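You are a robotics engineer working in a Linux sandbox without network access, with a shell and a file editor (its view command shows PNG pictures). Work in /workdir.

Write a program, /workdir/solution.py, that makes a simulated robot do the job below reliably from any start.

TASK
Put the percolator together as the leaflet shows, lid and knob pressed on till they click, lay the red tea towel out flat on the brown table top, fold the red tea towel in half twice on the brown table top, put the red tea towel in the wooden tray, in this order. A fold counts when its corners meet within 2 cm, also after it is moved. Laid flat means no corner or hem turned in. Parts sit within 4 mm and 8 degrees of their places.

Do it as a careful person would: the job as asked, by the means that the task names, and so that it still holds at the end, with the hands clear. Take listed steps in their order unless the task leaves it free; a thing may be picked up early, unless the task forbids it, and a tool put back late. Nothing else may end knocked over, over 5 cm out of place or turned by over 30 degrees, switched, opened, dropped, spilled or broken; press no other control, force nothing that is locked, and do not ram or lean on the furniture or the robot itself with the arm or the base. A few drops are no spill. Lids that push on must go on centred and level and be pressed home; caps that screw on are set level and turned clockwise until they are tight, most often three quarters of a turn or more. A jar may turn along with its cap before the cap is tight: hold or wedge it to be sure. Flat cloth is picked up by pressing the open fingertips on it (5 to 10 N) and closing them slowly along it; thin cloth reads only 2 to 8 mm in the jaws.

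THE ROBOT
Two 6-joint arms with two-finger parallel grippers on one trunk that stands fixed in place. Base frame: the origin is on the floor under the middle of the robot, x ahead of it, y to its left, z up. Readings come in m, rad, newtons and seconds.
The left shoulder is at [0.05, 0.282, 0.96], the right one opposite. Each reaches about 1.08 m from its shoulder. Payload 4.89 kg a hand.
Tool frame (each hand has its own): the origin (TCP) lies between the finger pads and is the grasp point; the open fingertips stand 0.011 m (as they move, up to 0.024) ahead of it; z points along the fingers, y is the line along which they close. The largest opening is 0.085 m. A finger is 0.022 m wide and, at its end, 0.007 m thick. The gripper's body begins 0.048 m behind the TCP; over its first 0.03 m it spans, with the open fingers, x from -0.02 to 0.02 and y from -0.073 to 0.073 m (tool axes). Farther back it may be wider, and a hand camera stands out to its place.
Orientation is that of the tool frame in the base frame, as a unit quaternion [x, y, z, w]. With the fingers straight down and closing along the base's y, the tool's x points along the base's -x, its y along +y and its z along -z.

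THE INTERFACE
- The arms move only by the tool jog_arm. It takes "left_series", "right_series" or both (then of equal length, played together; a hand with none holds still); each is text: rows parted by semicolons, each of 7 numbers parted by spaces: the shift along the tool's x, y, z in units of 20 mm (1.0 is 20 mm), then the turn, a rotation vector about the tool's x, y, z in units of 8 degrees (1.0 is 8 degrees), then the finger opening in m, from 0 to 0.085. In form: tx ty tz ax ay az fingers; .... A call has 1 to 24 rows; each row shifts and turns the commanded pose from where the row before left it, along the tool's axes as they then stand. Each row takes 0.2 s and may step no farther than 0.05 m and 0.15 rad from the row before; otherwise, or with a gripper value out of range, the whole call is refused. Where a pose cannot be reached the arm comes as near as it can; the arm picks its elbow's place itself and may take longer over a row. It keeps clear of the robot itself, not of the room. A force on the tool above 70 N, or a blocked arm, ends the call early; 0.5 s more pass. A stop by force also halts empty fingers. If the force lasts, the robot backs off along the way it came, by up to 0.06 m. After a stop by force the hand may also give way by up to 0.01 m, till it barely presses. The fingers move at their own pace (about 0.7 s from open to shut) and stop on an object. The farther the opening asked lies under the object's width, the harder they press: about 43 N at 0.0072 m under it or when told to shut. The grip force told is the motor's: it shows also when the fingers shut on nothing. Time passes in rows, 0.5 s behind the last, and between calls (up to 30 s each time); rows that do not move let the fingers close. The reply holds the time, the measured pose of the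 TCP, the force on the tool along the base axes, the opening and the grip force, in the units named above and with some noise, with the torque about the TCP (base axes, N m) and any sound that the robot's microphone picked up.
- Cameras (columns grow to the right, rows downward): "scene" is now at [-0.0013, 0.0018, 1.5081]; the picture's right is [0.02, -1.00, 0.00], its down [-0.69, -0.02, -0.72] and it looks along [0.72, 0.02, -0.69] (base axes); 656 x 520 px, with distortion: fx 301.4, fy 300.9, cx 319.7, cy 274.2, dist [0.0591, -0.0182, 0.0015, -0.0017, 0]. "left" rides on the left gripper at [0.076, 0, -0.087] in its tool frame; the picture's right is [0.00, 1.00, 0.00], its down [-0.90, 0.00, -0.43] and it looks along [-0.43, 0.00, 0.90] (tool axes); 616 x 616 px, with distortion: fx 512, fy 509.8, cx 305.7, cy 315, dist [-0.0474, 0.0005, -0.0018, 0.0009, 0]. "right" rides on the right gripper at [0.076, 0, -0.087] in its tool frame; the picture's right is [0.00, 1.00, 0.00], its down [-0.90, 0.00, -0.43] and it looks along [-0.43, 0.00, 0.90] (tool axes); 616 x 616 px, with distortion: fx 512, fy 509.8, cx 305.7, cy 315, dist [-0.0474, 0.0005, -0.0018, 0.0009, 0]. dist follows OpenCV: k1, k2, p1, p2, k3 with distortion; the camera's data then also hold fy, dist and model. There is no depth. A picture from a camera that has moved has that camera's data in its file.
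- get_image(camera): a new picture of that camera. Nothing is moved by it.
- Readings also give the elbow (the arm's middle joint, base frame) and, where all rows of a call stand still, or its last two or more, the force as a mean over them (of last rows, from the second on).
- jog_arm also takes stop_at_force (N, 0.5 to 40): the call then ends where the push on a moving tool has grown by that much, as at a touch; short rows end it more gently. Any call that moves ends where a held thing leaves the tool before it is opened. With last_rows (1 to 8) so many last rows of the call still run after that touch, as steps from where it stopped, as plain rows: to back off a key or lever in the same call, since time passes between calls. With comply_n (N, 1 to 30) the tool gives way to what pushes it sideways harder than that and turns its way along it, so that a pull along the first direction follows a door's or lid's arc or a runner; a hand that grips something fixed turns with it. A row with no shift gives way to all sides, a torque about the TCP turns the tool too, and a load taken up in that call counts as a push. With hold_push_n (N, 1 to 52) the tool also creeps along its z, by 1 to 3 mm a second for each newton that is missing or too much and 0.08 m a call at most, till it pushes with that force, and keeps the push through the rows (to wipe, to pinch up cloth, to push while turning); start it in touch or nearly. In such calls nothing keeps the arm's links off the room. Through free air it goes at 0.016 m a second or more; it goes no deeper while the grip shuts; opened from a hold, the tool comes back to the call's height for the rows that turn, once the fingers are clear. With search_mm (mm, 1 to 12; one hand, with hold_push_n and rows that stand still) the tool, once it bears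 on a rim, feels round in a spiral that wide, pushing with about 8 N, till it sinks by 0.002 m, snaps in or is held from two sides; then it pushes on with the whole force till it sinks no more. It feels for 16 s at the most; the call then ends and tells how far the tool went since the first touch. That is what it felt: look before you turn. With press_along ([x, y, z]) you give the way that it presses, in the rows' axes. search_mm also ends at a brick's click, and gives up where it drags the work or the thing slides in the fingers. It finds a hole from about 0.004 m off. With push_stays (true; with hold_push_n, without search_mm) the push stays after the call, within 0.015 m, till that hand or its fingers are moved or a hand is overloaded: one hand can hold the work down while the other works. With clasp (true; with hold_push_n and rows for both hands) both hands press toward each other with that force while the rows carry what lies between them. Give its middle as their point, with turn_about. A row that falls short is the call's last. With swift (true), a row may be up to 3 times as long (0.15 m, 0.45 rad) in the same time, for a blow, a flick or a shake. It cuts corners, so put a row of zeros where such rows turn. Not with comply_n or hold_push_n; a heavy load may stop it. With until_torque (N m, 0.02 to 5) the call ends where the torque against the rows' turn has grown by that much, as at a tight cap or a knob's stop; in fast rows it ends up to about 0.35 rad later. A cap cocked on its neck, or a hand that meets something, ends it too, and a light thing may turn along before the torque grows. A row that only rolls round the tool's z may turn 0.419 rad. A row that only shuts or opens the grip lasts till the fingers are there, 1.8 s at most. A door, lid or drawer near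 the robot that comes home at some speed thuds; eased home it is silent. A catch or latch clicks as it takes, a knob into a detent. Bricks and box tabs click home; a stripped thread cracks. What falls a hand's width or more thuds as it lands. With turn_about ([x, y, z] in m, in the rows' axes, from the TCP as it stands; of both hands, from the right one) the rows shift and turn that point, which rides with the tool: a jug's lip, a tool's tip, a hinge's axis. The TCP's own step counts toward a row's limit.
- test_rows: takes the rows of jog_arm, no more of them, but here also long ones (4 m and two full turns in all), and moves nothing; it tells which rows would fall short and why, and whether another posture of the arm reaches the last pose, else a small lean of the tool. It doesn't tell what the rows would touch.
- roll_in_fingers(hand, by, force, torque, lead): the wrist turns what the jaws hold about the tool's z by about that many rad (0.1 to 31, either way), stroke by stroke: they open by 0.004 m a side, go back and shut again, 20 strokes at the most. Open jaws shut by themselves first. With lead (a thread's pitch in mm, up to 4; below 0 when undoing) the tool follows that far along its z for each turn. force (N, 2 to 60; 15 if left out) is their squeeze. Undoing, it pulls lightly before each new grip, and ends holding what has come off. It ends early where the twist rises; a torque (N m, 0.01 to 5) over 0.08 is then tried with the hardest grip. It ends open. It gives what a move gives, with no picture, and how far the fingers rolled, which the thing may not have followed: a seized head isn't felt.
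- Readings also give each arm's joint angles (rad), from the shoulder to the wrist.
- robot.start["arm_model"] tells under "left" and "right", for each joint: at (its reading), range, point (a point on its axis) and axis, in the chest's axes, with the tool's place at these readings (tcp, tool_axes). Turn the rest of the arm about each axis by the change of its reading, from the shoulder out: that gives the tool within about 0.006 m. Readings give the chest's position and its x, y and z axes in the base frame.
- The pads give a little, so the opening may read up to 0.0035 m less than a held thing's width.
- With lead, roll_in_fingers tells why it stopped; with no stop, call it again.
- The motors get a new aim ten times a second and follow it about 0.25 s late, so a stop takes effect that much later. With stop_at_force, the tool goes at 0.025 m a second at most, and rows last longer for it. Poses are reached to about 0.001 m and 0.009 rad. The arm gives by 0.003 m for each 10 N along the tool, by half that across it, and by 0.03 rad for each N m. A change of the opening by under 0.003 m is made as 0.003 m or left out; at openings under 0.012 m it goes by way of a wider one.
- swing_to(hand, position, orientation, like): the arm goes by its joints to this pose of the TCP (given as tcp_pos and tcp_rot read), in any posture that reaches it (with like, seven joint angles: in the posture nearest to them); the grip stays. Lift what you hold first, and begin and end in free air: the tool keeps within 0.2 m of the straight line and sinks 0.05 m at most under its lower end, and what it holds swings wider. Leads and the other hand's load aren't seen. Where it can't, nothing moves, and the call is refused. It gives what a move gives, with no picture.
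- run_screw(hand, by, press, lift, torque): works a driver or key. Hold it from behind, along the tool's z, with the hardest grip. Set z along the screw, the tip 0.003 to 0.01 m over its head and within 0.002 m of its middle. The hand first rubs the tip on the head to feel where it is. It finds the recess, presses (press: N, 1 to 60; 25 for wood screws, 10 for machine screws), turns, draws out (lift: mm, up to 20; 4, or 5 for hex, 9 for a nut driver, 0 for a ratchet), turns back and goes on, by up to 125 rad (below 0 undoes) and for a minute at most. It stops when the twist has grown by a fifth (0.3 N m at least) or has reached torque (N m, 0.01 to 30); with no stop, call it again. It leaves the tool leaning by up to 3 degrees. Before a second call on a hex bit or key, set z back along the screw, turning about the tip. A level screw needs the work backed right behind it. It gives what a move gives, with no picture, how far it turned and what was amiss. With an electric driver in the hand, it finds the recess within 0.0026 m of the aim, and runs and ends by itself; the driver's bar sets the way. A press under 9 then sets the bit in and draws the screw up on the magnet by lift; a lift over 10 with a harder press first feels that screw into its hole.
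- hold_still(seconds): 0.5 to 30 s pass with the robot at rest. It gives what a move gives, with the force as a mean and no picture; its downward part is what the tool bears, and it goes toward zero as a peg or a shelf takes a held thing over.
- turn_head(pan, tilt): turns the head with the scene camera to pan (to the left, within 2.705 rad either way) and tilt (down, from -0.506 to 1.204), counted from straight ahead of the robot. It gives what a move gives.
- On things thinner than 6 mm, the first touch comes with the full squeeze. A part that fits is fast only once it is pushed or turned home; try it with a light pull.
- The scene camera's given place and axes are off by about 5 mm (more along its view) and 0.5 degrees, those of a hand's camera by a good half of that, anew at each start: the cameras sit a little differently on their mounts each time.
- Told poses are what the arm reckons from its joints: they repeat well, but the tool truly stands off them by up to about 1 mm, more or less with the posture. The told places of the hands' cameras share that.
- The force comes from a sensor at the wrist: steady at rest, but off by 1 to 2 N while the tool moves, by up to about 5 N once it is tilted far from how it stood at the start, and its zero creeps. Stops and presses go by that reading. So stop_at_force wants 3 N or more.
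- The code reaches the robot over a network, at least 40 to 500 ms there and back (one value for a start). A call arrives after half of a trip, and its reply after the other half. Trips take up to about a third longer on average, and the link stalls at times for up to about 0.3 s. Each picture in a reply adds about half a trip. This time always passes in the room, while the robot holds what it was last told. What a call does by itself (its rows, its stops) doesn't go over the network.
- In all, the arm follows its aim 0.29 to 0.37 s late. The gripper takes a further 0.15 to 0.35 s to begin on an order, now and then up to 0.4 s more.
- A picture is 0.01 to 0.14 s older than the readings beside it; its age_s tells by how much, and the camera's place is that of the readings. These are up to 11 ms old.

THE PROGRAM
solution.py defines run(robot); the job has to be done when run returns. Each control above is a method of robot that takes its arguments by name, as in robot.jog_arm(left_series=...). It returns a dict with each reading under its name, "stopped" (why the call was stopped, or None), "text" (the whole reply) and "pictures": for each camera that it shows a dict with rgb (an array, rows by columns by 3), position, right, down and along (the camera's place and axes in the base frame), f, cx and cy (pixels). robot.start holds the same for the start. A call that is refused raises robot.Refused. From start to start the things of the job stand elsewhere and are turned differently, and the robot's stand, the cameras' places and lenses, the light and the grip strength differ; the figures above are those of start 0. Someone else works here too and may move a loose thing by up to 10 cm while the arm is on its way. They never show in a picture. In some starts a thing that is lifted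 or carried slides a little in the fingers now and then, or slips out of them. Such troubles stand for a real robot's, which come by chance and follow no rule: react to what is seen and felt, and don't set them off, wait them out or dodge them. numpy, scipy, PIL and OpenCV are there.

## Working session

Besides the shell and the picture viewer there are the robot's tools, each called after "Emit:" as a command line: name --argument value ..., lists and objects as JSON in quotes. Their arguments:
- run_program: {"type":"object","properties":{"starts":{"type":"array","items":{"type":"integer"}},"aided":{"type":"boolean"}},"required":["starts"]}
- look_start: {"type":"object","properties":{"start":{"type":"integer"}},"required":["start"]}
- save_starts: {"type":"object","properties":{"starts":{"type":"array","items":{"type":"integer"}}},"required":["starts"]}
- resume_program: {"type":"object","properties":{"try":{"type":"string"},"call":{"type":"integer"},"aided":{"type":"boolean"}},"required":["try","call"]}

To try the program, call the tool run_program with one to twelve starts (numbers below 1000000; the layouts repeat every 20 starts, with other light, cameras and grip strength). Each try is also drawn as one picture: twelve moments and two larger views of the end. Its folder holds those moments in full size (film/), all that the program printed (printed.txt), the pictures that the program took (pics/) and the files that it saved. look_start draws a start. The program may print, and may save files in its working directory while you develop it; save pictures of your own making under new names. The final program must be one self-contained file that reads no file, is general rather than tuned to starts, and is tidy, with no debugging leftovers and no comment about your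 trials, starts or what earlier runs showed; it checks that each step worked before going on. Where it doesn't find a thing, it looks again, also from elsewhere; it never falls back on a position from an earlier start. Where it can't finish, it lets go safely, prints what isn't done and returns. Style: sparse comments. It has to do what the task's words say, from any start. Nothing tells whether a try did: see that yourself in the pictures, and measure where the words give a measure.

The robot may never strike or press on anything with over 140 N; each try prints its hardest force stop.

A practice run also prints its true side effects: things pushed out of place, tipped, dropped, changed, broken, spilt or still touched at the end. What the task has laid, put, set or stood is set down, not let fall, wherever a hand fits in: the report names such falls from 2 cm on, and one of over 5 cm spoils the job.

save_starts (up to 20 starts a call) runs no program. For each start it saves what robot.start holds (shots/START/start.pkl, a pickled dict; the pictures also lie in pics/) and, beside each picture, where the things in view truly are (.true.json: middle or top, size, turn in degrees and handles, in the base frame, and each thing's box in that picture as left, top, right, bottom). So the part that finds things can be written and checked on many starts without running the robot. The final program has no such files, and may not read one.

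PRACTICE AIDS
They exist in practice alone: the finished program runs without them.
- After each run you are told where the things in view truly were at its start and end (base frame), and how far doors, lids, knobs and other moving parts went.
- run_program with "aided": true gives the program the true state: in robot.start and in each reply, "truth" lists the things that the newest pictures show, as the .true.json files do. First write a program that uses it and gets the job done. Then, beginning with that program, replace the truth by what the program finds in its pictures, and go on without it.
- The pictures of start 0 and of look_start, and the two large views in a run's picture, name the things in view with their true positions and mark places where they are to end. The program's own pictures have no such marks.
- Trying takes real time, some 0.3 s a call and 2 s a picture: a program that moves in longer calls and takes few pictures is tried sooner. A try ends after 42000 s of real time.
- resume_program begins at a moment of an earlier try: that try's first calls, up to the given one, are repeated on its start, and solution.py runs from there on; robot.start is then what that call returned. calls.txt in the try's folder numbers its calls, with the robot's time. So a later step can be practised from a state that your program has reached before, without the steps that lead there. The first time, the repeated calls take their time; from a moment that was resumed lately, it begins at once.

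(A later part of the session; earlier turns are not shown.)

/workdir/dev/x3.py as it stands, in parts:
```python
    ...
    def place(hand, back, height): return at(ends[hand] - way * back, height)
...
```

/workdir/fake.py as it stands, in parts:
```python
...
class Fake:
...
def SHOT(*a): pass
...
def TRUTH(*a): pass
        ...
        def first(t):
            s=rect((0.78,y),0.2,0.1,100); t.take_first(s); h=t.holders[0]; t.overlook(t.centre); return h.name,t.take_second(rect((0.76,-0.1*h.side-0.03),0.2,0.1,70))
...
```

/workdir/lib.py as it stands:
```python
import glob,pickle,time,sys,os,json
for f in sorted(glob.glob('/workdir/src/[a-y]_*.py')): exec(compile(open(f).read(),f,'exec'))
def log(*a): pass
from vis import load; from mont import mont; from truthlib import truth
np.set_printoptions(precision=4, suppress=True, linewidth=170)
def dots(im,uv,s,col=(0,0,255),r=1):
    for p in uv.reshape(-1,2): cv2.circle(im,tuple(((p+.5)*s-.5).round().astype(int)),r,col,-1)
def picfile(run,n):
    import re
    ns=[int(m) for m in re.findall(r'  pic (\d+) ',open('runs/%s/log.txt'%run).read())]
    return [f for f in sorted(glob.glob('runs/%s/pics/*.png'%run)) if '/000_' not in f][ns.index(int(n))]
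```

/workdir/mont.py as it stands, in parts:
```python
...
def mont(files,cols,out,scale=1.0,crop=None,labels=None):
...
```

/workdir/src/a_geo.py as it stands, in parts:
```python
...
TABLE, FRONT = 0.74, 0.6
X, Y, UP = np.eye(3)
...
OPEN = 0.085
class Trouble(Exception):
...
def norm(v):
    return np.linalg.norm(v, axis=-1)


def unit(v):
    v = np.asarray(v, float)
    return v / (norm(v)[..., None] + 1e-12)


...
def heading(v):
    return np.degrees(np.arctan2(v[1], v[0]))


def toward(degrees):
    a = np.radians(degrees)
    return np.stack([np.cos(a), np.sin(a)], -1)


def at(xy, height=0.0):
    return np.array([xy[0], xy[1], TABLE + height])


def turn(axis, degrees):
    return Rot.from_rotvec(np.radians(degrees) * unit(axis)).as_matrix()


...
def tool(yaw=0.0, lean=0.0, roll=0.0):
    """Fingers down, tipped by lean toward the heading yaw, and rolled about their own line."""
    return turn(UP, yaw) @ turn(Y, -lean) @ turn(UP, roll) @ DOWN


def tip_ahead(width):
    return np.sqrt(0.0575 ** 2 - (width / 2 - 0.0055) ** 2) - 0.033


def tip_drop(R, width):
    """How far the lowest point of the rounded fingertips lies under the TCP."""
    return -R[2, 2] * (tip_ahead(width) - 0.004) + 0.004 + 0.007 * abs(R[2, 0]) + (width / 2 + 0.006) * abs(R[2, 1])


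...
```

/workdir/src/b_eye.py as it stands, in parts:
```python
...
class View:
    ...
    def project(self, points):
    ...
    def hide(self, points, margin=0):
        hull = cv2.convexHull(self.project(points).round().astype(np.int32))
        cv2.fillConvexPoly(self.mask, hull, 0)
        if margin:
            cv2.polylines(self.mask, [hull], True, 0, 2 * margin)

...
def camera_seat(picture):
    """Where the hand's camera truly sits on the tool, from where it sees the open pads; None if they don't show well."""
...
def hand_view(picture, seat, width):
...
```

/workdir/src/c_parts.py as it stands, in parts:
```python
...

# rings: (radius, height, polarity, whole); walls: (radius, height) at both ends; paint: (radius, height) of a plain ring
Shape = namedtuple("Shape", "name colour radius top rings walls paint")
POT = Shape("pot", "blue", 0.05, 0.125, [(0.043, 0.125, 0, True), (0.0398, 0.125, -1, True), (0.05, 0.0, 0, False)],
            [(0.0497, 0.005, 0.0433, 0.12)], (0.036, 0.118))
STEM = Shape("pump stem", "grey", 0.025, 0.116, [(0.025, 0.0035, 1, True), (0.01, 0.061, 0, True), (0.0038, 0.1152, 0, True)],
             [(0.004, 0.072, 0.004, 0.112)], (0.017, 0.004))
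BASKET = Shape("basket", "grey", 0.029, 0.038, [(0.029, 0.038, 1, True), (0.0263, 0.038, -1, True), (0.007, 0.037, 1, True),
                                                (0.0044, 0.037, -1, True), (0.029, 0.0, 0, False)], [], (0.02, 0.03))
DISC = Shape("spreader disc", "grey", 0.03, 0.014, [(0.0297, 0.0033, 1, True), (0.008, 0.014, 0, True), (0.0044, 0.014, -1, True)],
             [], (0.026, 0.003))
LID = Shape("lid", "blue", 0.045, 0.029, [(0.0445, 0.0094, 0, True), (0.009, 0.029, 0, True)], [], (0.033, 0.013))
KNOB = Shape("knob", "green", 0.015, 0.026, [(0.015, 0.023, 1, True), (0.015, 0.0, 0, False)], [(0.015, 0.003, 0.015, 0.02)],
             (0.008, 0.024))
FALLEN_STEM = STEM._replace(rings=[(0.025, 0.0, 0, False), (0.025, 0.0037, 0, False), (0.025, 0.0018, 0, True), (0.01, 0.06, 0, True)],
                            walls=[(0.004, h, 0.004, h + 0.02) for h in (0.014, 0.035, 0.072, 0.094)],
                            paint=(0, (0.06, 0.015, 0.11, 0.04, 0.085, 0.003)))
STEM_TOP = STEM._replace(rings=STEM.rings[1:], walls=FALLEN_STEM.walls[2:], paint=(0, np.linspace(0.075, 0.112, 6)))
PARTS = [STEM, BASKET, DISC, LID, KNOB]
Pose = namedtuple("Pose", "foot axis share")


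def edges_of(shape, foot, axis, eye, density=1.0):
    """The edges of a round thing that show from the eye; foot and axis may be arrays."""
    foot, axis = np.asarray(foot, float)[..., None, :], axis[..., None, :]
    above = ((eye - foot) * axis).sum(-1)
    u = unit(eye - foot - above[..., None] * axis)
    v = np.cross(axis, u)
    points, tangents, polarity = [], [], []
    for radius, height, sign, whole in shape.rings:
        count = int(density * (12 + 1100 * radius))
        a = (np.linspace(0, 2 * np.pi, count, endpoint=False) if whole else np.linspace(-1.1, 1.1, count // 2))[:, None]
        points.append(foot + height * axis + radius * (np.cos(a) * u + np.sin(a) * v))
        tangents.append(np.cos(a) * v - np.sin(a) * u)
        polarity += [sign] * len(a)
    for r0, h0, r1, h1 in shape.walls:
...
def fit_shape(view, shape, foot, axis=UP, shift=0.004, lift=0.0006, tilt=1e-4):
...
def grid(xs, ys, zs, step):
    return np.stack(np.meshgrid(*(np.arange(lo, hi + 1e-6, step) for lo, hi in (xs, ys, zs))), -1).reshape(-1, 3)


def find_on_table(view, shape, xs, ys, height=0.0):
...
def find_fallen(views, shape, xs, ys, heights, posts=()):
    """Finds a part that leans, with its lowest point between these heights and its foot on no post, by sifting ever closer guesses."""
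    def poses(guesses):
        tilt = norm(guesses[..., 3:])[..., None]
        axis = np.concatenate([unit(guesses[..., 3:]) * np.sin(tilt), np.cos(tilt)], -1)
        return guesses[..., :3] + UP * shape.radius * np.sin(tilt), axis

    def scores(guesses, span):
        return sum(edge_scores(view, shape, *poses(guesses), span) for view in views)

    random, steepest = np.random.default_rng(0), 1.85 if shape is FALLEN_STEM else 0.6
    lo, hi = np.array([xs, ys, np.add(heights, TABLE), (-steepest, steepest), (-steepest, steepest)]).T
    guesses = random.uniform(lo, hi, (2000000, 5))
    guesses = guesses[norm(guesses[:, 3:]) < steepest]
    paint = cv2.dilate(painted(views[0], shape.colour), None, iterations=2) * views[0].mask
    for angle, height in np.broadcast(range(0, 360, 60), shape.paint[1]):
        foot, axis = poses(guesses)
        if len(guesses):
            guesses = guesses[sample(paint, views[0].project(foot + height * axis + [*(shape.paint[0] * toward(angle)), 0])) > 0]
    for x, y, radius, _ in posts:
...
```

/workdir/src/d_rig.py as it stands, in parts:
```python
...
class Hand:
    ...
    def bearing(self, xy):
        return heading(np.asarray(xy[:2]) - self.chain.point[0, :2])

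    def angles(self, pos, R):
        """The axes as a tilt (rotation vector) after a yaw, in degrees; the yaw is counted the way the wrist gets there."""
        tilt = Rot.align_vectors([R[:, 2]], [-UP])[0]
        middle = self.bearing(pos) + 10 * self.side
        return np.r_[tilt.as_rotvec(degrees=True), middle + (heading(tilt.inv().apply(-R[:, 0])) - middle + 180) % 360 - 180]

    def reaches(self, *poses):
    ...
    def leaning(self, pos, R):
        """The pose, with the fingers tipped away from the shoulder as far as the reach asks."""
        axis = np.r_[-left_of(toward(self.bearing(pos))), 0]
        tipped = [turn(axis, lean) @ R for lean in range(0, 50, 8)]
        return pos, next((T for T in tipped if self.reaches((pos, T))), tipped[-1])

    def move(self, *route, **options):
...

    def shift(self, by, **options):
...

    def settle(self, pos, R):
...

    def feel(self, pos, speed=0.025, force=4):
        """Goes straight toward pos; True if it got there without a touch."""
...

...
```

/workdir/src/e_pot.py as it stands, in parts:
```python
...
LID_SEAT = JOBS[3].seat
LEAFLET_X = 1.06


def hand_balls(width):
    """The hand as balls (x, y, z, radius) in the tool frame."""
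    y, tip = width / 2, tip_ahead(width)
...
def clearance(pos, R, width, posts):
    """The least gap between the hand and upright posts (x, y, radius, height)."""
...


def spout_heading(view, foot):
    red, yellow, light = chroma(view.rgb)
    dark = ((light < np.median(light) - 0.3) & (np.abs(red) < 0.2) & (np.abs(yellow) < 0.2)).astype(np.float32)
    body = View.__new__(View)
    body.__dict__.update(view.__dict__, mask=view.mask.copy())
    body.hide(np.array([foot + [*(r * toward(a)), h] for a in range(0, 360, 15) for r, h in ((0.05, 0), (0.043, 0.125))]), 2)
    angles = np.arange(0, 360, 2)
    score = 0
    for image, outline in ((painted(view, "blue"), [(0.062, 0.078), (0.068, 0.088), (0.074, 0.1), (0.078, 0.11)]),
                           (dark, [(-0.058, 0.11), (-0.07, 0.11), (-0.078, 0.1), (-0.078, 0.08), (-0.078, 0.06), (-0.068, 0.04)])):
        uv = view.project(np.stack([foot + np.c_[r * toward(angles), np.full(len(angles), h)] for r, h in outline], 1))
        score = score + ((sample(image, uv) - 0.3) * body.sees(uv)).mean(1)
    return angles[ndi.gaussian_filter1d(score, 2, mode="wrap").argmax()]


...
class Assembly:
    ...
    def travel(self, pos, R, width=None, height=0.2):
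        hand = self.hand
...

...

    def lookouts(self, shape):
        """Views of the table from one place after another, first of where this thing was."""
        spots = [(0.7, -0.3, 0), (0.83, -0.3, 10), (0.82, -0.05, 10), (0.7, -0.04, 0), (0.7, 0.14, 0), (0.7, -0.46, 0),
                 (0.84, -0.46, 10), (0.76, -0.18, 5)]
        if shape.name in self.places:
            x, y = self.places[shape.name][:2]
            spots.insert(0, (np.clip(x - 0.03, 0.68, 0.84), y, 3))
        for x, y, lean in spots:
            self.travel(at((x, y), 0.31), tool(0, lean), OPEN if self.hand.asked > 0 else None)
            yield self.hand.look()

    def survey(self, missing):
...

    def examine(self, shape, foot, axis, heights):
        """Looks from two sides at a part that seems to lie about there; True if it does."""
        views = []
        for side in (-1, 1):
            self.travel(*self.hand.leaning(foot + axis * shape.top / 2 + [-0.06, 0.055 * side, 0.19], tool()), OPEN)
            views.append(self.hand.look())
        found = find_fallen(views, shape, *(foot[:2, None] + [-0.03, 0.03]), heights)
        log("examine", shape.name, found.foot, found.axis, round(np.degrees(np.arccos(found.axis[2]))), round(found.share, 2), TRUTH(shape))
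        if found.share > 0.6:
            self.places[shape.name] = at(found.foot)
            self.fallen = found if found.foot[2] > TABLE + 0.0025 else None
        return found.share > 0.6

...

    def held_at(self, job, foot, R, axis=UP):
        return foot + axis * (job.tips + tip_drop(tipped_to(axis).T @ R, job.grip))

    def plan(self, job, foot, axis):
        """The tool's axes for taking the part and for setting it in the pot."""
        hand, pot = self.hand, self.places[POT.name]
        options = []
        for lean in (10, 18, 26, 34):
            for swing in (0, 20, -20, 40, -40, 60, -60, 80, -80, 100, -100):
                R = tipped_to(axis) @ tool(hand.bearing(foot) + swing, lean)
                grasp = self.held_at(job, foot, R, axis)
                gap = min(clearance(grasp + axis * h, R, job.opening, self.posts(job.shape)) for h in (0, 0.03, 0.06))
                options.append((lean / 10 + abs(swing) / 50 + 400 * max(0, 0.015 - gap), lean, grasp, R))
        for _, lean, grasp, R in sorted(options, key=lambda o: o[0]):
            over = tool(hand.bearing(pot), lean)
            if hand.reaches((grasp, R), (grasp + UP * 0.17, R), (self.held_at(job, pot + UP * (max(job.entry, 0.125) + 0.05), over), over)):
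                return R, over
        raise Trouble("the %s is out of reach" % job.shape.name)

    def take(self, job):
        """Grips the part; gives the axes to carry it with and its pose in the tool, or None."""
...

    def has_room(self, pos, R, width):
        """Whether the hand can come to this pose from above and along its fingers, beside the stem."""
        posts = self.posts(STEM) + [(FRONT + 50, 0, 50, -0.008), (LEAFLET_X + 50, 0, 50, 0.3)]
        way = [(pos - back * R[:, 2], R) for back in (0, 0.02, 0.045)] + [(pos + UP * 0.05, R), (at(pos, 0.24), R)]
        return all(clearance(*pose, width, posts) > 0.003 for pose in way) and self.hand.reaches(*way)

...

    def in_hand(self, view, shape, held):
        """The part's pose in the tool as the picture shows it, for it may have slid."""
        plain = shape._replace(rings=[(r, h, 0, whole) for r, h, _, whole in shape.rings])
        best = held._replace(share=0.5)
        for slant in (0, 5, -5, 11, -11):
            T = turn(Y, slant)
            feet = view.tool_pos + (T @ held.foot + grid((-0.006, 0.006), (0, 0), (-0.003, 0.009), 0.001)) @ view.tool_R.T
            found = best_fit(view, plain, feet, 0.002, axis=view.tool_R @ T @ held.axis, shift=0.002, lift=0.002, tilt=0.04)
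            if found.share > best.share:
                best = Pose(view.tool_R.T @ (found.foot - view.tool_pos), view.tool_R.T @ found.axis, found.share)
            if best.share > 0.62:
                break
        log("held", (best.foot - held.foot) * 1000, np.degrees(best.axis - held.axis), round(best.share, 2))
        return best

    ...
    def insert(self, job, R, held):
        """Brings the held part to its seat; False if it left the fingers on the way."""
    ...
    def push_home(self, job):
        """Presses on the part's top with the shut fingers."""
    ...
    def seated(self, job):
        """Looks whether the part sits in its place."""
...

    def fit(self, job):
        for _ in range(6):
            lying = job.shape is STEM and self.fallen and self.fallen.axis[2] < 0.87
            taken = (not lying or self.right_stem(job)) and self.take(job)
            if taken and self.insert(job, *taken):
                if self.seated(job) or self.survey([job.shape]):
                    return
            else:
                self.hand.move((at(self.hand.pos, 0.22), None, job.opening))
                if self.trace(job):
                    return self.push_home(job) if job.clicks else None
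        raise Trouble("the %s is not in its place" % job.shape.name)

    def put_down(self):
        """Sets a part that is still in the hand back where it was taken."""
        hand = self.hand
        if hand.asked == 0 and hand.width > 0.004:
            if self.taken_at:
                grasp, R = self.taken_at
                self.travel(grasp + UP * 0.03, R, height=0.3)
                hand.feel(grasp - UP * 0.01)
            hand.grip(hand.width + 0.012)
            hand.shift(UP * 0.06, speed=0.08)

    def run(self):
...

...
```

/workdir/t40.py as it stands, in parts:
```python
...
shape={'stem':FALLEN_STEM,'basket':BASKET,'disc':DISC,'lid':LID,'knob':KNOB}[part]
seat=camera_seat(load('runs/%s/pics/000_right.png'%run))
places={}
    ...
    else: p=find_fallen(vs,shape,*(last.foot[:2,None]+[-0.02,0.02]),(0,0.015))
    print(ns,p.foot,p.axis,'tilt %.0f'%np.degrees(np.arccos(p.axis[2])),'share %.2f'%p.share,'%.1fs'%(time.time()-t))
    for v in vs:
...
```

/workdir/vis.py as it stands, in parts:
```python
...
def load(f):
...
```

View /workdir/v/a.png

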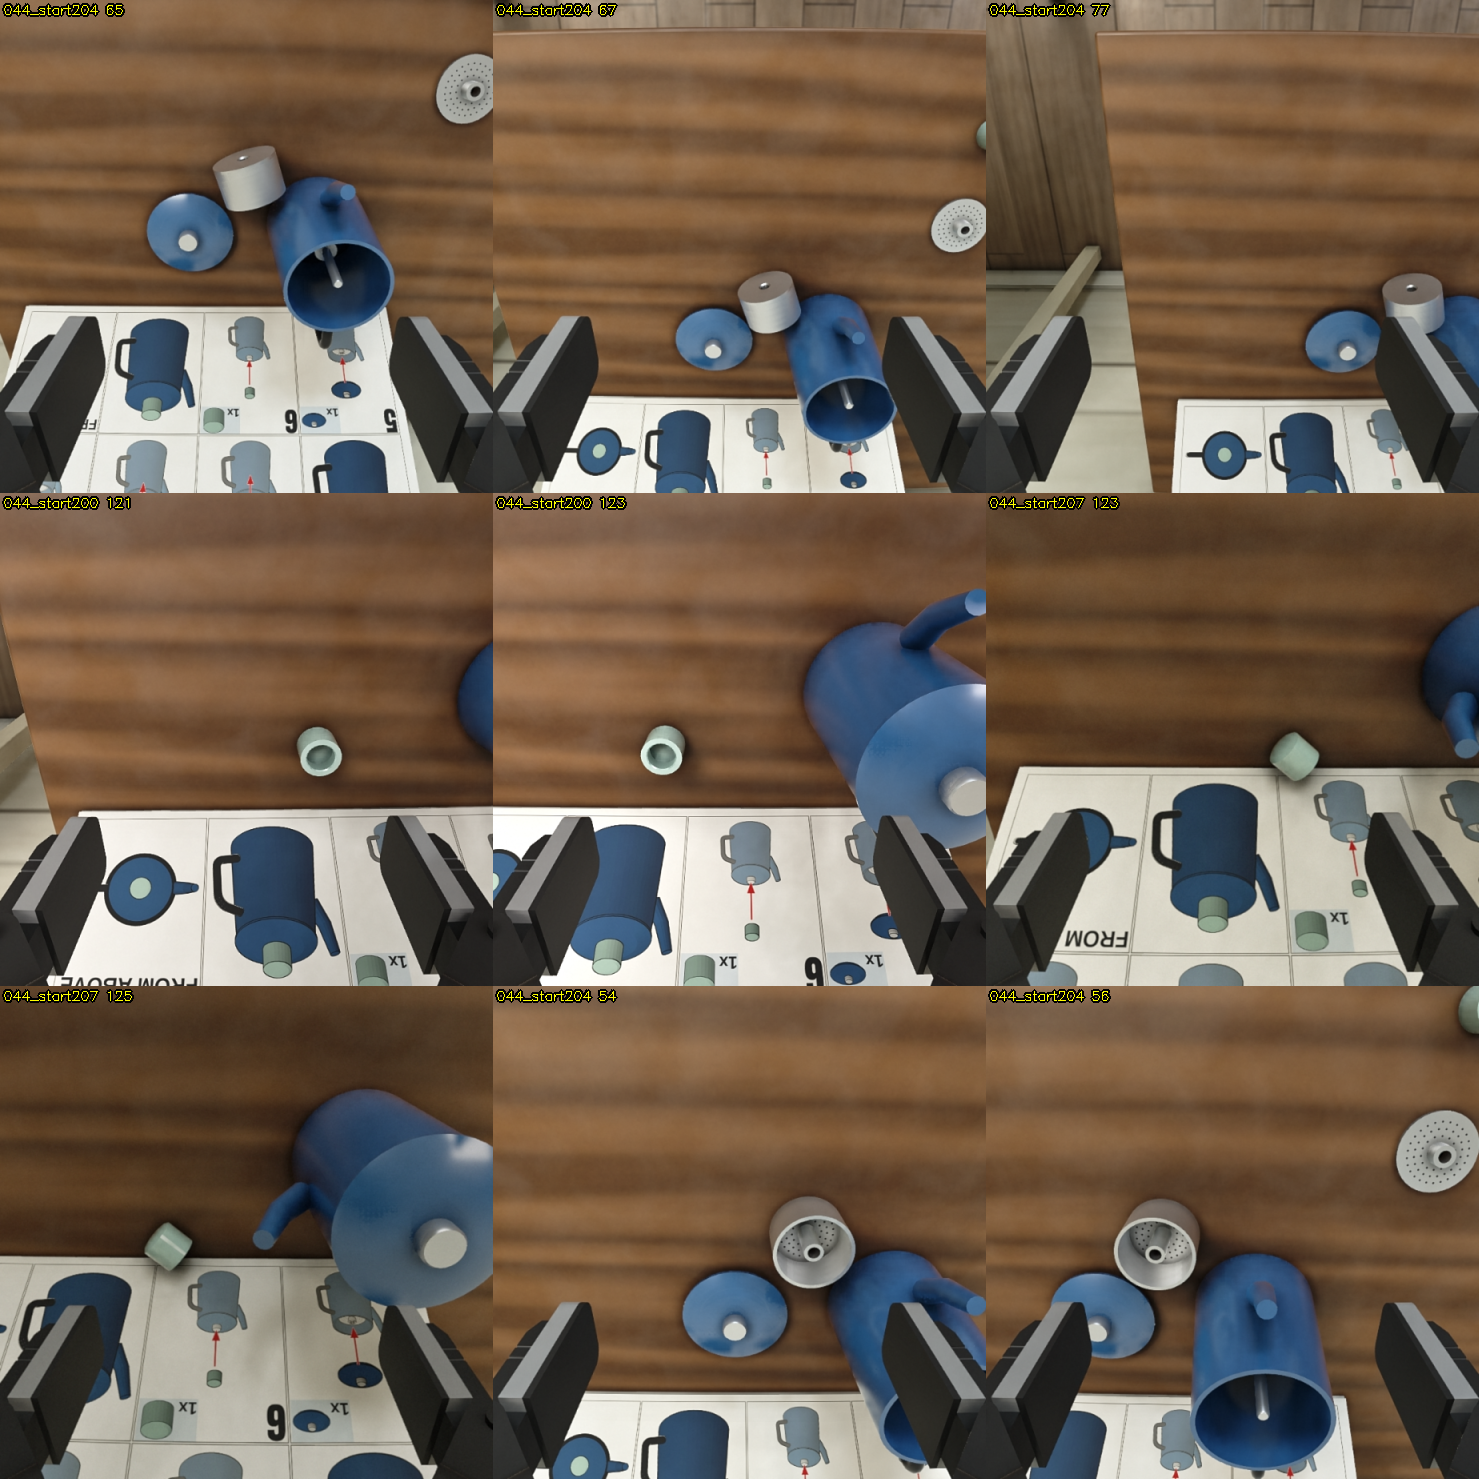

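```bash
cd /workdir && python3 - <<'E'
import re
p='src/c_parts.py'; s=open(p).read()
s=s.replace('''# rings: (radius, height, polarity, whole); walls: (radius, height) at both ends; paint: (radius, height) of a plain ring
Shape = namedtuple("Shape", "name colour radius top rings walls paint")''','''# rings: (radius, height, polarity, whole); walls: (radius, height) at both ends; paint: (radius, height) of a plain ring;
# steepest: the tilt up to which these edges show
Shape = namedtuple("Shape", "name colour radius top rings walls paint steepest", defaults=[0.6])''')
s=s.replace('''paint=(0, (0.06, 0.015, 0.11, 0.04, 0.085, 0.003)))
''','''paint=(0, (0.06, 0.015, 0.11, 0.04, 0.085, 0.003)), steepest=1.85)
''')
s=s.replace('''PARTS = [STEM, BASKET, DISC, LID, KNOB]
Pose = namedtuple("Pose", "foot axis share")
''','''PARTS = [STEM, BASKET, DISC, LID, KNOB]
# For the barrel-shaped parts: the radius of the mouth, and whether it is at the top
MOUTHS = {BASKET.name: (0.0263, True), KNOB.name: (0.0095, False)}
Pose = namedtuple("Pose", "foot axis share")


def looks_of(shape):
    """The shapes by which a part is known however it lies."""
    r, top = shape.radius, shape.top
    barrel = shape._replace(rings=[(r, top, 0, True), (r, 0, 0, False)], walls=[(r, 0.003, r, top - 0.003)],
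                            paint=(0.4 * top, top / 2), steepest=1.6)
    return {STEM.name: [FALLEN_STEM], BASKET.name: [BASKET, barrel], KNOB.name: [barrel]}.get(shape.name, [shape])


def pot_hull(foot):
    return np.array([foot + [*(r * toward(a)), h] for a in range(0, 360, 15) for r, h in ((0.05, 0), (0.044, 0.127), (0.01, 0.148))])
''')
s=s.replace('''    random, steepest = np.random.default_rng(0), 1.85 if shape is FALLEN_STEM else 0.6
''','''    random, steepest = np.random.default_rng(0), shape.steepest
''')
s+='''

def other_end(shape, pose):
    return Pose(pose.foot + shape.top * pose.axis, -pose.axis, pose.share)


def right_way_round(view, shape, pose):
    """The pose of a barrel-shaped part, by whether its mouth shows at the end that faces the camera."""
    if (view.pos - pose.foot) @ pose.axis < 0:
        pose = other_end(shape, pose)
    radius, on_top = MOUTHS[shape.name]
    rim = shape._replace(rings=[(shape.radius, shape.top, 0, True)], walls=[])
    foot = fit_shape(view, rim, pose.foot, pose.axis, 0.001).foot
    mouth = fit_shape(view, rim._replace(rings=[(radius, shape.top, -1, True)]), foot, pose.axis, 0.0002, 0.0002)
    log("mouth", round(mouth.share, 2))
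    return pose if (mouth.share > 0.45) == on_top else other_end(shape, pose)
'''
open(p,'w').write(s)
E
cat > t43.py <<'E'
# t43.py RUN PART n n,n : barrel finder + mouth
from lib import *
import re
ims=[];labs=[]
def log(*a): print('   ',*a)
for arg in sys.argv[1:]:
    run,part,*nss=arg.split(':'); run='044_start'+run if len(run)==3 else run
    shape={'stem':STEM,'basket':BASKET,'disc':DISC,'lid':LID,'knob':KNOB}[part]
    seat=camera_seat(load('runs/%s/pics/000_right.png'%run))
    places={}
    for l in open('runs/%s/log.txt'%run):
        if '== '+shape.name in l: break
        m=re.search(r'locate (.*) (?:None|0.012) \[ *(\S+) +(\S+) .*\] (\S+)',l)
        if m and float(m.group(4))>0.63: places[m.group(1)]=(float(m.group(2)),float(m.group(3)))
    posts=[(*places[s.name],s.radius,s.top) for s in PARTS[PARTS.index(shape)+1:]+[POT]]
    for ns in nss:
        vs=[hand_view(load(picfile(run,n)),seat,0.085) for n in ns.split(',')]
        for v in vs: v.hide(pot_hull(at(places['pot'])),2)
        t=time.time(); m=looks_of(shape)[-1]
        if len(vs)==1: p=find_fallen(vs,m,(0.61,1.0),(-0.55,0.12),(0,0.004),posts); last=p; print('  upright',find_on_table(vs[0],shape,(0.62, 1.05), (-0.6, 0.3)))
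        else: p=find_fallen(vs,m,*(last.foot[:2,None]+[-0.04,0.04]),(0,0.02))
        print(run,ns,p.foot,p.axis,'tilt %.0f'%np.degrees(np.arccos(p.axis[2])),'share %.2f'%p.share,'%.1fs'%(time.time()-t))
        for v in vs:
          if p.share:
            if shape.name in MOUTHS: print('   ',right_way_round(v,shape,p).axis)
            uv=v.project(edges_of(m,p.foot,p.axis,v.pos)[0]); c=np.clip(uv.mean(0).astype(int),80,536)
            im=cv2.resize(v.rgb[:,:,::-1],None,fx=2,fy=2,interpolation=cv2.INTER_CUBIC); dots(im,uv,2)
            ims.append(im[2*c[1]-160:2*c[1]+160,2*c[0]-160:2*c[0]+160]); labs.append('%s %s %.2f'%(run[-3:],ns,p.share))
mont(ims,6,'v/a.png',0.8,labels=labs)
E
python3 t43.py 204:basket:65:67:65,67:77:79:52:54,56 200:knob:119:121,123 203:knob:111:113,115 207:knob:121:123,125:127:129:135 206:knob:133:135:144
```

```text
  upright Pose(foot=array([ 0.7812, -0.0684,  0.74  ]), axis=array([-0.,  0.,  1.]), share=np.float64(0.3170731707317073))
044_start204 65 [ 0.874  -0.2593  0.7696] [-0.9487 -0.3162 -0.0013] tilt 90 share 0.97 1.8s
    [0.9487 0.3162 0.0013]
  upright Pose(foot=array([ 0.7767, -0.0706,  0.74  ]), axis=array([-0., -0.,  1.]), share=np.float64(0.3137254901960784))
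044_start204 67 [ 0.8716 -0.2606  0.7716] [-0.9489 -0.3154  0.0096] tilt 89 share 0.94 2.0s
    [ 0.9489  0.3154 -0.0096]
044_start204 65,67 [ 0.8738 -0.261   0.7694] [-0.9553 -0.2953  0.0112] tilt 89 share 0.96 3.0s
    [ 0.9553  0.2953 -0.0112]
    [ 0.9553  0.2953 -0.0112]
  upright Pose(foot=array([ 0.8584, -0.2607,  0.74  ]), axis=array([-0.,  0.,  1.]), share=np.float64(0.23943661971830985))
044_start204 77 [ 0.8558 -0.2607  0.7605] [-0.4101 -0.4491  0.7938] tilt 37 share 0.58 1.6s
    [ 0.4101  0.4491 -0.7938]
  upright Pose(foot=array([ 0.8652, -0.2639,  0.74  ]), axis=array([-0.,  0.,  1.]), share=np.float64(0.17204301075268819))
044_start204 79 [ 0.8735 -0.2613  0.772 ] [-0.9532 -0.3024  0.0032] tilt 90 share 0.98 1.9s
    [ 0.9532  0.3024 -0.0032]
  upright Pose(foot=array([ 0.8474, -0.2709,  0.7401]), axis=array([-0.,  0.,  1.]), share=np.float64(0.920863309352518))
044_start204 52 [ 0.8454 -0.2696  0.7454] [-0.0494  0.0071  0.9988] tilt 3 share 0.78 1.3s
    [ 0.0494 -0.0071 -0.9988]
044_start204 54,56 [ 0.8465 -0.2707  0.743 ] [-0.0034  0.0013  1.    ] tilt 0 share 0.98 1.9s
    [-0.0034  0.0013  1.    ]
    [-0.0034  0.0013  1.    ]
  upright Pose(foot=array([ 0.9597, -0.3567,  0.74  ]), axis=array([0., 0., 1.]), share=np.float64(0.9827586206896551))
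044_start200 119 [ 0.9591 -0.3575  0.7409] [-0.0425  0.0402  0.9983] tilt 3 share 0.98 1.1s
    [ 0.0425 -0.0402 -0.9983]
044_start200 121,123 [ 0.9591 -0.356   0.7423] [-0.0494 -0.0105  0.9987] tilt 3 share 0.84 1.5s
    [ 0.0494  0.0105 -0.9987]
    [ 0.0494  0.0105 -0.9987]
  upright Pose(foot=array([ 0.9048, -0.0925,  0.74  ]), axis=array([-0., -0.,  1.]), share=np.float64(0.7586206896551724))
044_start203 111 [ 0.9026 -0.0944  0.7468] [-0.4109 -0.1164  0.9042] tilt 25 share 0.53 1.2s
    [-0.4109 -0.1164  0.9042]
044_start203 113,115 [ 0.9059 -0.0917  0.743 ] [-0.088  -0.0368  0.9954] tilt 5 share 0.72 1.2s
    [ 0.088   0.0368 -0.9954]
    [ 0.088   0.0368 -0.9954]
  upright Pose(foot=array([ 0.9639, -0.314 ,  0.74  ]), axis=array([-0., -0.,  1.]), share=np.float64(0.5306122448979592))
044_start207 121 [ 0.9615 -0.3111  0.7533] [-0.6056  0.2445  0.7573] tilt 41 share 0.74 1.1s
    [-0.6056  0.2445  0.7573]
044_start207 123,125 [ 0.9681 -0.3018  0.7559] [-0.6228 -0.7769 -0.0921] tilt 95 share 0.59 2.2s
    [-0.6228 -0.7769 -0.0921]
    [-0.6228 -0.7769 -0.0921]
  upright Pose(foot=array([ 1.0478, -0.4994,  0.74  ]), axis=array([-0.,  0.,  1.]), share=np.float64(0.5))
044_start207 127 [ 0.9647 -0.309   0.7523] [-0.6627 -0.0234  0.7486] tilt 42 share 0.69 1.3s
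    [-0.6627 -0.0234  0.7486]
  upright Pose(foot=array([ 0.9636, -0.3152,  0.74  ]), axis=array([-0., -0.,  1.]), share=np.float64(0.41379310344827586))
044_start207 129 [ 0.9638 -0.3095  0.7518] [-0.5186 -0.0536  0.8534] tilt 31 share 0.64 1.1s
    [-0.5186 -0.0536  0.8534]
  upright Pose(foot=array([0.791 , 0.1513, 0.74  ]), axis=array([ 0., -0.,  1.]), share=np.float64(0.36585365853658536))
044_start207 135 [ 0.9665 -0.3042  0.7529] [-0.4391  0.7256  0.5298] tilt 58 share 0.36 1.2s
    [-0.4391  0.7256  0.5298]
  upright Pose(foot=array([0.9226, 0.1877, 0.74  ]), axis=array([-0.,  0.,  1.]), share=np.float64(0.5945945945945946))
044_start206 133 [ 0.9935 -0.1626  0.7577] [0.6076 0.6814 0.408 ] tilt 66 share 0.36 1.0s
    [0.6076 0.6814 0.408 ]
  upright Pose(foot=array([ 0.9337, -0.5651,  0.74  ]), axis=array([-0., -0.,  1.]), share=np.float64(0.43333333333333335))
044_start206 135 [ 0.8306 -0.5163  0.749 ] [-0.4242  0.3889  0.8178] tilt 35 share 0.69 1.3s
    [-0.4242  0.3889  0.8178]
  upright Pose(foot=array([ 1.0157, -0.1663,  0.74  ]), axis=array([0., 0., 1.]), share=np.float64(0.3620689655172414))
044_start206 144 [ 0.8787 -0.2017  0.7438] [-0.1926  0.1147  0.9745] tilt 13 share 0.67 1.0s
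    [-0.1926  0.1147  0.9745]
```

View /workdir/v/a.png

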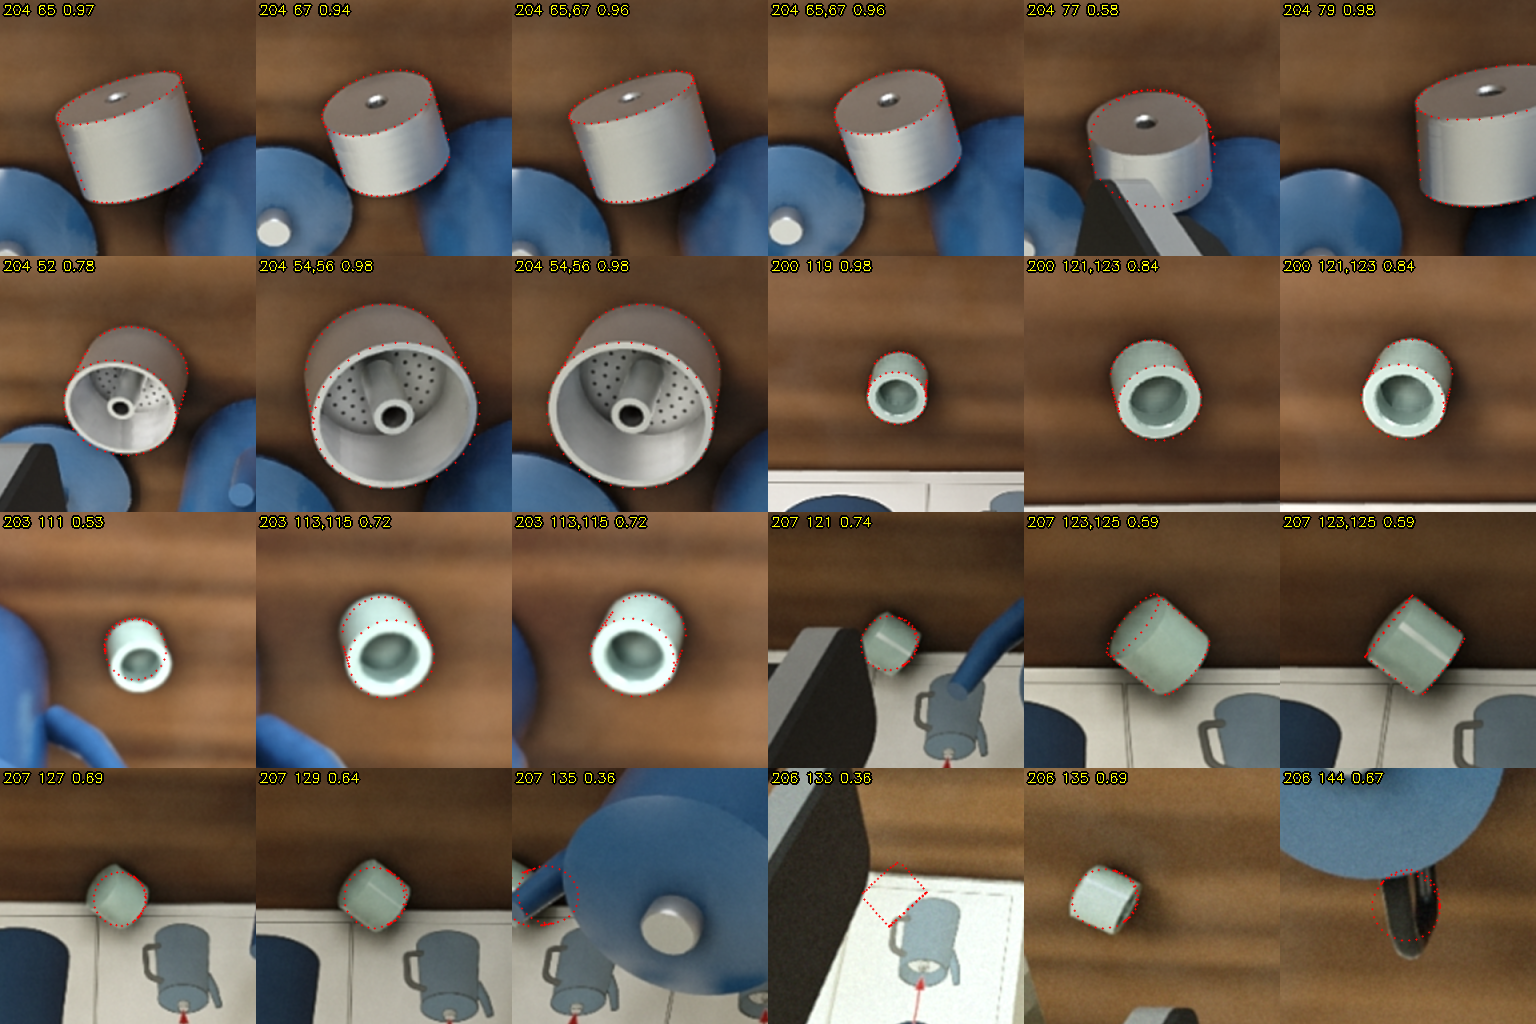

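```bash
cd /workdir && python3 - <<'E'
p='src/e_pot.py'; s=open(p).read()
def rep(a,b):
    global s
    assert s.count(a)==1,(s.count(a),a)
    s=s.replace(a,b)
def between(a,b,new):
    global s
    i,j=s.index(a),s.index(b); s=s[:i]+new+s[j:]
rep('''LEAFLET_X = 1.06
''','''LEAFLET_X = 1.06
# For the parts that can tip over: the tilt at which they lie, and their grips as (height on the axis, width, roll of the hand)
TIPPED = {STEM.name: (100, [(0.083, 0.008, 0), (0.035, 0.008, 0)]), BASKET.name: (90, [(0.021, 0.058, 0), (0.019, 0.038, 90)]),
          KNOB.name: (90, [(0.016, 0.03, 0), (0.013, 0.026, 90)])}
''')
rep('''    body = View.__new__(View)
    body.__dict__.update(view.__dict__, mask=view.mask.copy())
    body.hide(np.array([foot + [*(r * toward(a)), h] for a in range(0, 360, 15) for r, h in ((0.05, 0), (0.043, 0.125))]), 2)
''','''    body = view.without(pot_hull(foot))
''')
rep('''            yield self.hand.look()
''','''            yield self.hand.look() if shape is POT else self.look_past_pot()
''')
rep('''    def lookouts(self, shape):''','''    def look_past_pot(self):
        return self.hand.look().without(pot_hull(self.places[POT.name], self.done))

    def lookouts(self, shape):''')
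between('    def examine(self','    def held_at(','''    def examine(self, shape, middle, heights):
        """Looks from two sides at a part that seems to lie about there, and notes how it lies; False if it isn't there."""
        hand, views, in_pot = self.hand, [], norm(middle - self.places[POT.name] - UP * (middle[2] - TABLE)) < 0.02
        for side in (-1, 1):
            self.travel(*hand.leaning(middle + [-0.06, 0.055 * side, 0.19], tool()), OPEN)
            views.append(hand.look() if in_pot else self.look_past_pot())
        for look in [STEM_TOP] if in_pot and shape is STEM else looks_of(shape):
            span = 0.02 + look.top / 2 * np.sin(min(look.steepest, 1.5))
            found = find_fallen(views, look, *(middle[:2, None] + [-span, span]), heights)
            log("examine", shape.name, found.foot, found.axis, round(np.degrees(np.arccos(found.axis[2]))), round(found.share, 2), TRUTH(shape))
            if found.share > (0.5 if look is looks_of(shape)[-1] else 0.7):
                break
        else:
            return False
        if shape.name in MOUTHS:
            if found.axis[2] < 0.7:
                ahead = unit(found.axis[:2] * np.sign(found.axis[:2] @ toward(hand.bearing(middle))))
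                self.travel(*hand.leaning(at(middle[:2] - 0.11 * ahead, 0.2), tool(heading(ahead), 12)))
                views.append(self.look_past_pot())
            found = right_way_round(views[-1], shape, found)
        self.places[shape.name] = at(found.foot)
        self.fallen = found if found.foot[2] > TABLE + 0.004 else None
        return True

    def trace(self, job):
        """Looks for a part that the fingers have missed or lost; True if it has dropped into its place."""
        shape = job.shape
        for view in self.lookouts(shape):
            guesses = [find_on_table(view, shape, (FRONT, LEAFLET_X), (-0.6, 0.3))] + [
                find_fallen([view], look, (FRONT, LEAFLET_X - 0.06), (-0.55, 0.12), (0, 0.004), self.posts(shape)) for look in looks_of(shape)]
            foot, axis, share = max(guesses, key=lambda guess: guess.share)
            log("fallen?", foot, axis, round(share, 2))
            if share > 0.55 and self.examine(shape, foot + axis * shape.top / 2, (0, 0.02)):
                return False
        pot = self.places[POT.name]
        self.travel(at(pot, 0.21), tool(self.hand.bearing(pot), 10), job.opening)
        if self.seated(job):
            return True
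        if not self.examine(shape, at(pot, job.seat + shape.top / 2), (job.seat - 0.002, 0.01 if shape is STEM else 0.15)):
            raise Trouble("the %s was not found" % shape.name)
        return False

''')
rep('''                options.append((lean / 10 + abs(swing) / 50 + 400 * max(0, 0.015 - gap), lean, grasp, R))
''','''                if gap > -0.01:
                    options.append((lean / 10 + abs(swing) / 50 + 400 * max(0, 0.015 - gap), lean, grasp, R))
''')
between('    def has_room(self','    def in_hand(','''    def has_room(self, shape, pos, R, width):
        """Whether the hand can come to this pose from above and along its fingers, beside this part."""
        posts = self.posts(shape) + [(FRONT + 50, 0, 50, -0.008), (LEAFLET_X + 50, 0, 50, 0.3)]
        way = [(pos - back * R[:, 2], R) for back in (0, 0.02, 0.045)] + [(pos + UP * 0.05, R), (at(pos, 0.24), R)]
        return all(clearance(*pose, width, posts) > 0.003 for pose in way) and self.hand.reaches(*way)

    def free_places(self, shape, tilt, yaws):
        """The feet and axes with which the part can rest near the table's edge at this tilt, the best first."""
        posts, found = np.array(self.posts(shape)), []
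        for spot, yaw in product(grid((FRONT + 0.07, FRONT + 0.22), (-0.42, -0.12), (TABLE, TABLE), 0.03), yaws):
            foot, axes = spot + UP * shape.radius * toward(tilt)[1], turn(UP, yaw) @ turn(Y, tilt)
            line = np.linspace(foot, foot + shape.top * axes[:, 2], 5)[:, :2]
            room = min((norm(line[:, None] - posts[:, :2]) - posts[:, 2]).min(), 0.09)
            if room > 0.045 and line[-1, 0] > FRONT + 0.03 and -0.45 < line[-1, 1] < -0.1:
                found.append((line[-2, 0] - 4 * room, foot, axes))
        return [place[1:] for place in sorted(found, key=lambda place: place[0])[:40]]

    def grips_on(self, shape, fallen, grip, lean):
        """The poses in which the hand can take the fallen part at this lean to its axis, each with the part's axes."""
        height, width, roll = grip
        for flip, spin in product((0, 180), sorted(range(-168, 181, 12), key=abs)):
            own = turn(UP, heading(fallen.axis)) @ turn(Y, np.degrees(np.arccos(fallen.axis[2]))) @ turn(UP, spin)
            R = own @ tool(0, lean, roll + flip)
            grasp = fallen.foot + height * fallen.axis - R[:, 2] * (tip_ahead(width) - 0.008)
            lift = max(0, TABLE + 0.001 + tip_drop(R, width + 0.02) - grasp[2])
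            if abs(R[2, 1]) < 0.42 and lift < 0.008 and self.has_room(shape, grasp + UP * lift, R, width + 0.02):
                yield grasp + UP * lift, R, own

    def plan_righting(self, shape, fallen):
        """A grip on the fallen part and the pose that stands it on a free place, or else lays it there."""
        tilt, grips = TIPPED[shape.name]
        standing, lying = self.free_places(shape, 0, (0, 30, -30)), self.free_places(shape, tilt, (180, 135, -135, 90, -90))
        ways = [(standing, grips[0], lean) for lean in (66, 55, 78)]
        ways += [(lying, grip, lean) for grip in grips for lean in ([90] if grip[2] else (100, 85, 115, 70, 130, 145, 155))]
        for places, grip, lean in ways:
            for grasp, R, own in islice(self.grips_on(shape, fallen, grip, lean), 3):
                for foot, axes in places:
                    down, final = foot + axes @ own.T @ (grasp - fallen.foot), axes @ own.T @ R
                    if down[2] - tip_drop(final, grip[1]) > TABLE and self.has_room(shape, down, final, grip[1] + 0.02):
                        return grip[1], (grasp, R), (down, final), foot
        raise Trouble("the fallen %s is out of reach" % shape.name)

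    def turn_up(self, shape):
        """Takes a part that has tipped over a step toward standing."""
        hand, fallen, self.fallen = self.hand, self.fallen, None
        width, (grasp, R), (down, final), foot = self.plan_righting(shape, fallen)
        log("right", grasp, hand.angles(grasp, R), down, hand.angles(down, final), foot, final @ R.T @ fallen.axis)
        self.travel(grasp - 0.045 * R[:, 2], R, width + 0.02, 0.24)
        hand.settle(grasp - 0.03 * R[:, 2], R)
        hand.feel(grasp)
        log("down", (hand.pos - grasp) * 1000, hand.force)
        if abs(hand.grip(0) - width) < 0.005:
            SHOT("across", [hand])
            self.travel(down + UP * 0.014, final, height=0.24)
            if abs(hand.width - width) < 0.005:
                self.places[shape.name] = at(foot)
                SHOT("upright", [hand])
                hand.feel(down - UP * 0.008, 0.008)
                log("stood", (hand.pos - down) * 1000, hand.force, TRUTH(shape))
        hand.grip(width + 0.02)
        hand.shift(-0.045 * hand.R[:, 2], speed=0.08)

''')
between('    def fit(self, job)','    def put_down(','''    def fit(self, job):
        for _ in range(8):
            if self.fallen and self.fallen.axis[2] < 0.8 and job.shape.name in TIPPED:
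                self.turn_up(job.shape)
            else:
                taken = self.take(job)
                if taken and self.insert(job, *taken) and self.seated(job):
                    return
            self.hand.move((at(self.hand.pos, 0.22), None, job.opening))
            if self.trace(job):
                return self.push_home(job) if job.clicks else None
        raise Trouble("the %s is not in its place" % job.shape.name)

''')
open(p,'w').write(s)
E
grep -h "seated" runs/04[234]_start*/log.txt runs/03[37]_start*/log.txt | python3 -c "
import sys,re
import numpy as np
L={}
for l in sys.stdin:
    m=re.search(r'seated \[ *(\S+) +(\S+) +(\S+) *\] (\S+) .*foot_top_z.: \[(\S+),',l)
    if m:
        v=list(map(float,m.groups())); L.setdefault(round(v[4],2),[]).append((v[3],round(np.hypot(v[0],v[1]),1)))
for k,v in sorted(L.items()): print(k,len(v),sorted(v)[:8],sorted(v,key=lambda x:-x[1])[:4])
"
```

```text
0.73 1 [(0.0, np.float64(935.4))] [(0.0, np.float64(935.4))]
0.74 61 [(0.0, np.float64(866.9)), (0.14, np.float64(5.6)), (0.17, np.float64(5.6)), (0.38, np.float64(0.2)), (0.38, np.float64(0.7)), (0.41, np.float64(0.8)), (0.41, np.float64(0.9)), (0.44, np.float64(0.4))] [(0.0, np.float64(866.9)), (0.17, np.float64(5.6)), (0.14, np.float64(5.6)), (0.57, np.float64(1.1))]
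0.81 56 [(0.59, np.float64(0.5)), (0.59, np.float64(0.8)), (0.6, np.float64(1.5)), (0.6, np.float64(1.8)), (0.61, np.float64(0.3)), (0.61, np.float64(0.3)), (0.62, np.float64(1.3)), (0.62, np.float64(1.4))] [(0.65, np.float64(1.8)), (0.63, np.float64(1.8)), (0.6, np.float64(1.8)), (0.71, np.float64(1.8))]
0.83 3 [(0.0, np.float64(898.5)), (0.29, np.float64(2.5)), (0.31, np.float64(1.2))] [(0.0, np.float64(898.5)), (0.29, np.float64(2.5)), (0.31, np.float64(1.2))]
0.84 54 [(0.82, np.float64(1.3)), (0.85, np.float64(1.0)), (0.86, np.float64(0.8)), (0.86, np.float64(1.0)), (0.86, np.float64(1.4)), (0.86, np.float64(1.4)), (0.88, np.float64(0.6)), (0.88, np.float64(0.6))] [(0.88, np.float64(2.1)), (0.91, np.float64(2.1)), (0.92, np.float64(2.0)), (0.9, np.float64(1.9))]
0.85 2 [(0.21, np.float64(4.9)), (0.22, np.float64(4.4))] [(0.21, np.float64(4.9)), (0.22, np.float64(4.4))]
0.86 55 [(0.32, np.float64(5.0)), (0.85, np.float64(0.9)), (0.86, np.float64(0.8)), (0.89, np.float64(0.9)), (0.91, np.float64(0.1)), (0.91, np.float64(0.4)), (0.91, np.float64(0.6)), (0.94, np.float64(0.1))] [(0.32, np.float64(5.0)), (0.97, np.float64(1.8)), (1.0, np.float64(1.2)), (0.96, np.float64(1.2))]
0.88 118 [(0.78, np.float64(1.0)), (0.79, np.float64(0.1)), (0.79, np.float64(0.2)), (0.79, np.float64(0.6)), (0.81, np.float64(0.2)), (0.81, np.float64(0.5)), (0.83, np.float64(0.1)), (0.84, np.float64(0.1))] [(0.95, np.float64(1.5)), (0.88, np.float64(1.1)), (0.88, np.float64(1.1)), (0.97, np.float64(1.0))]
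```

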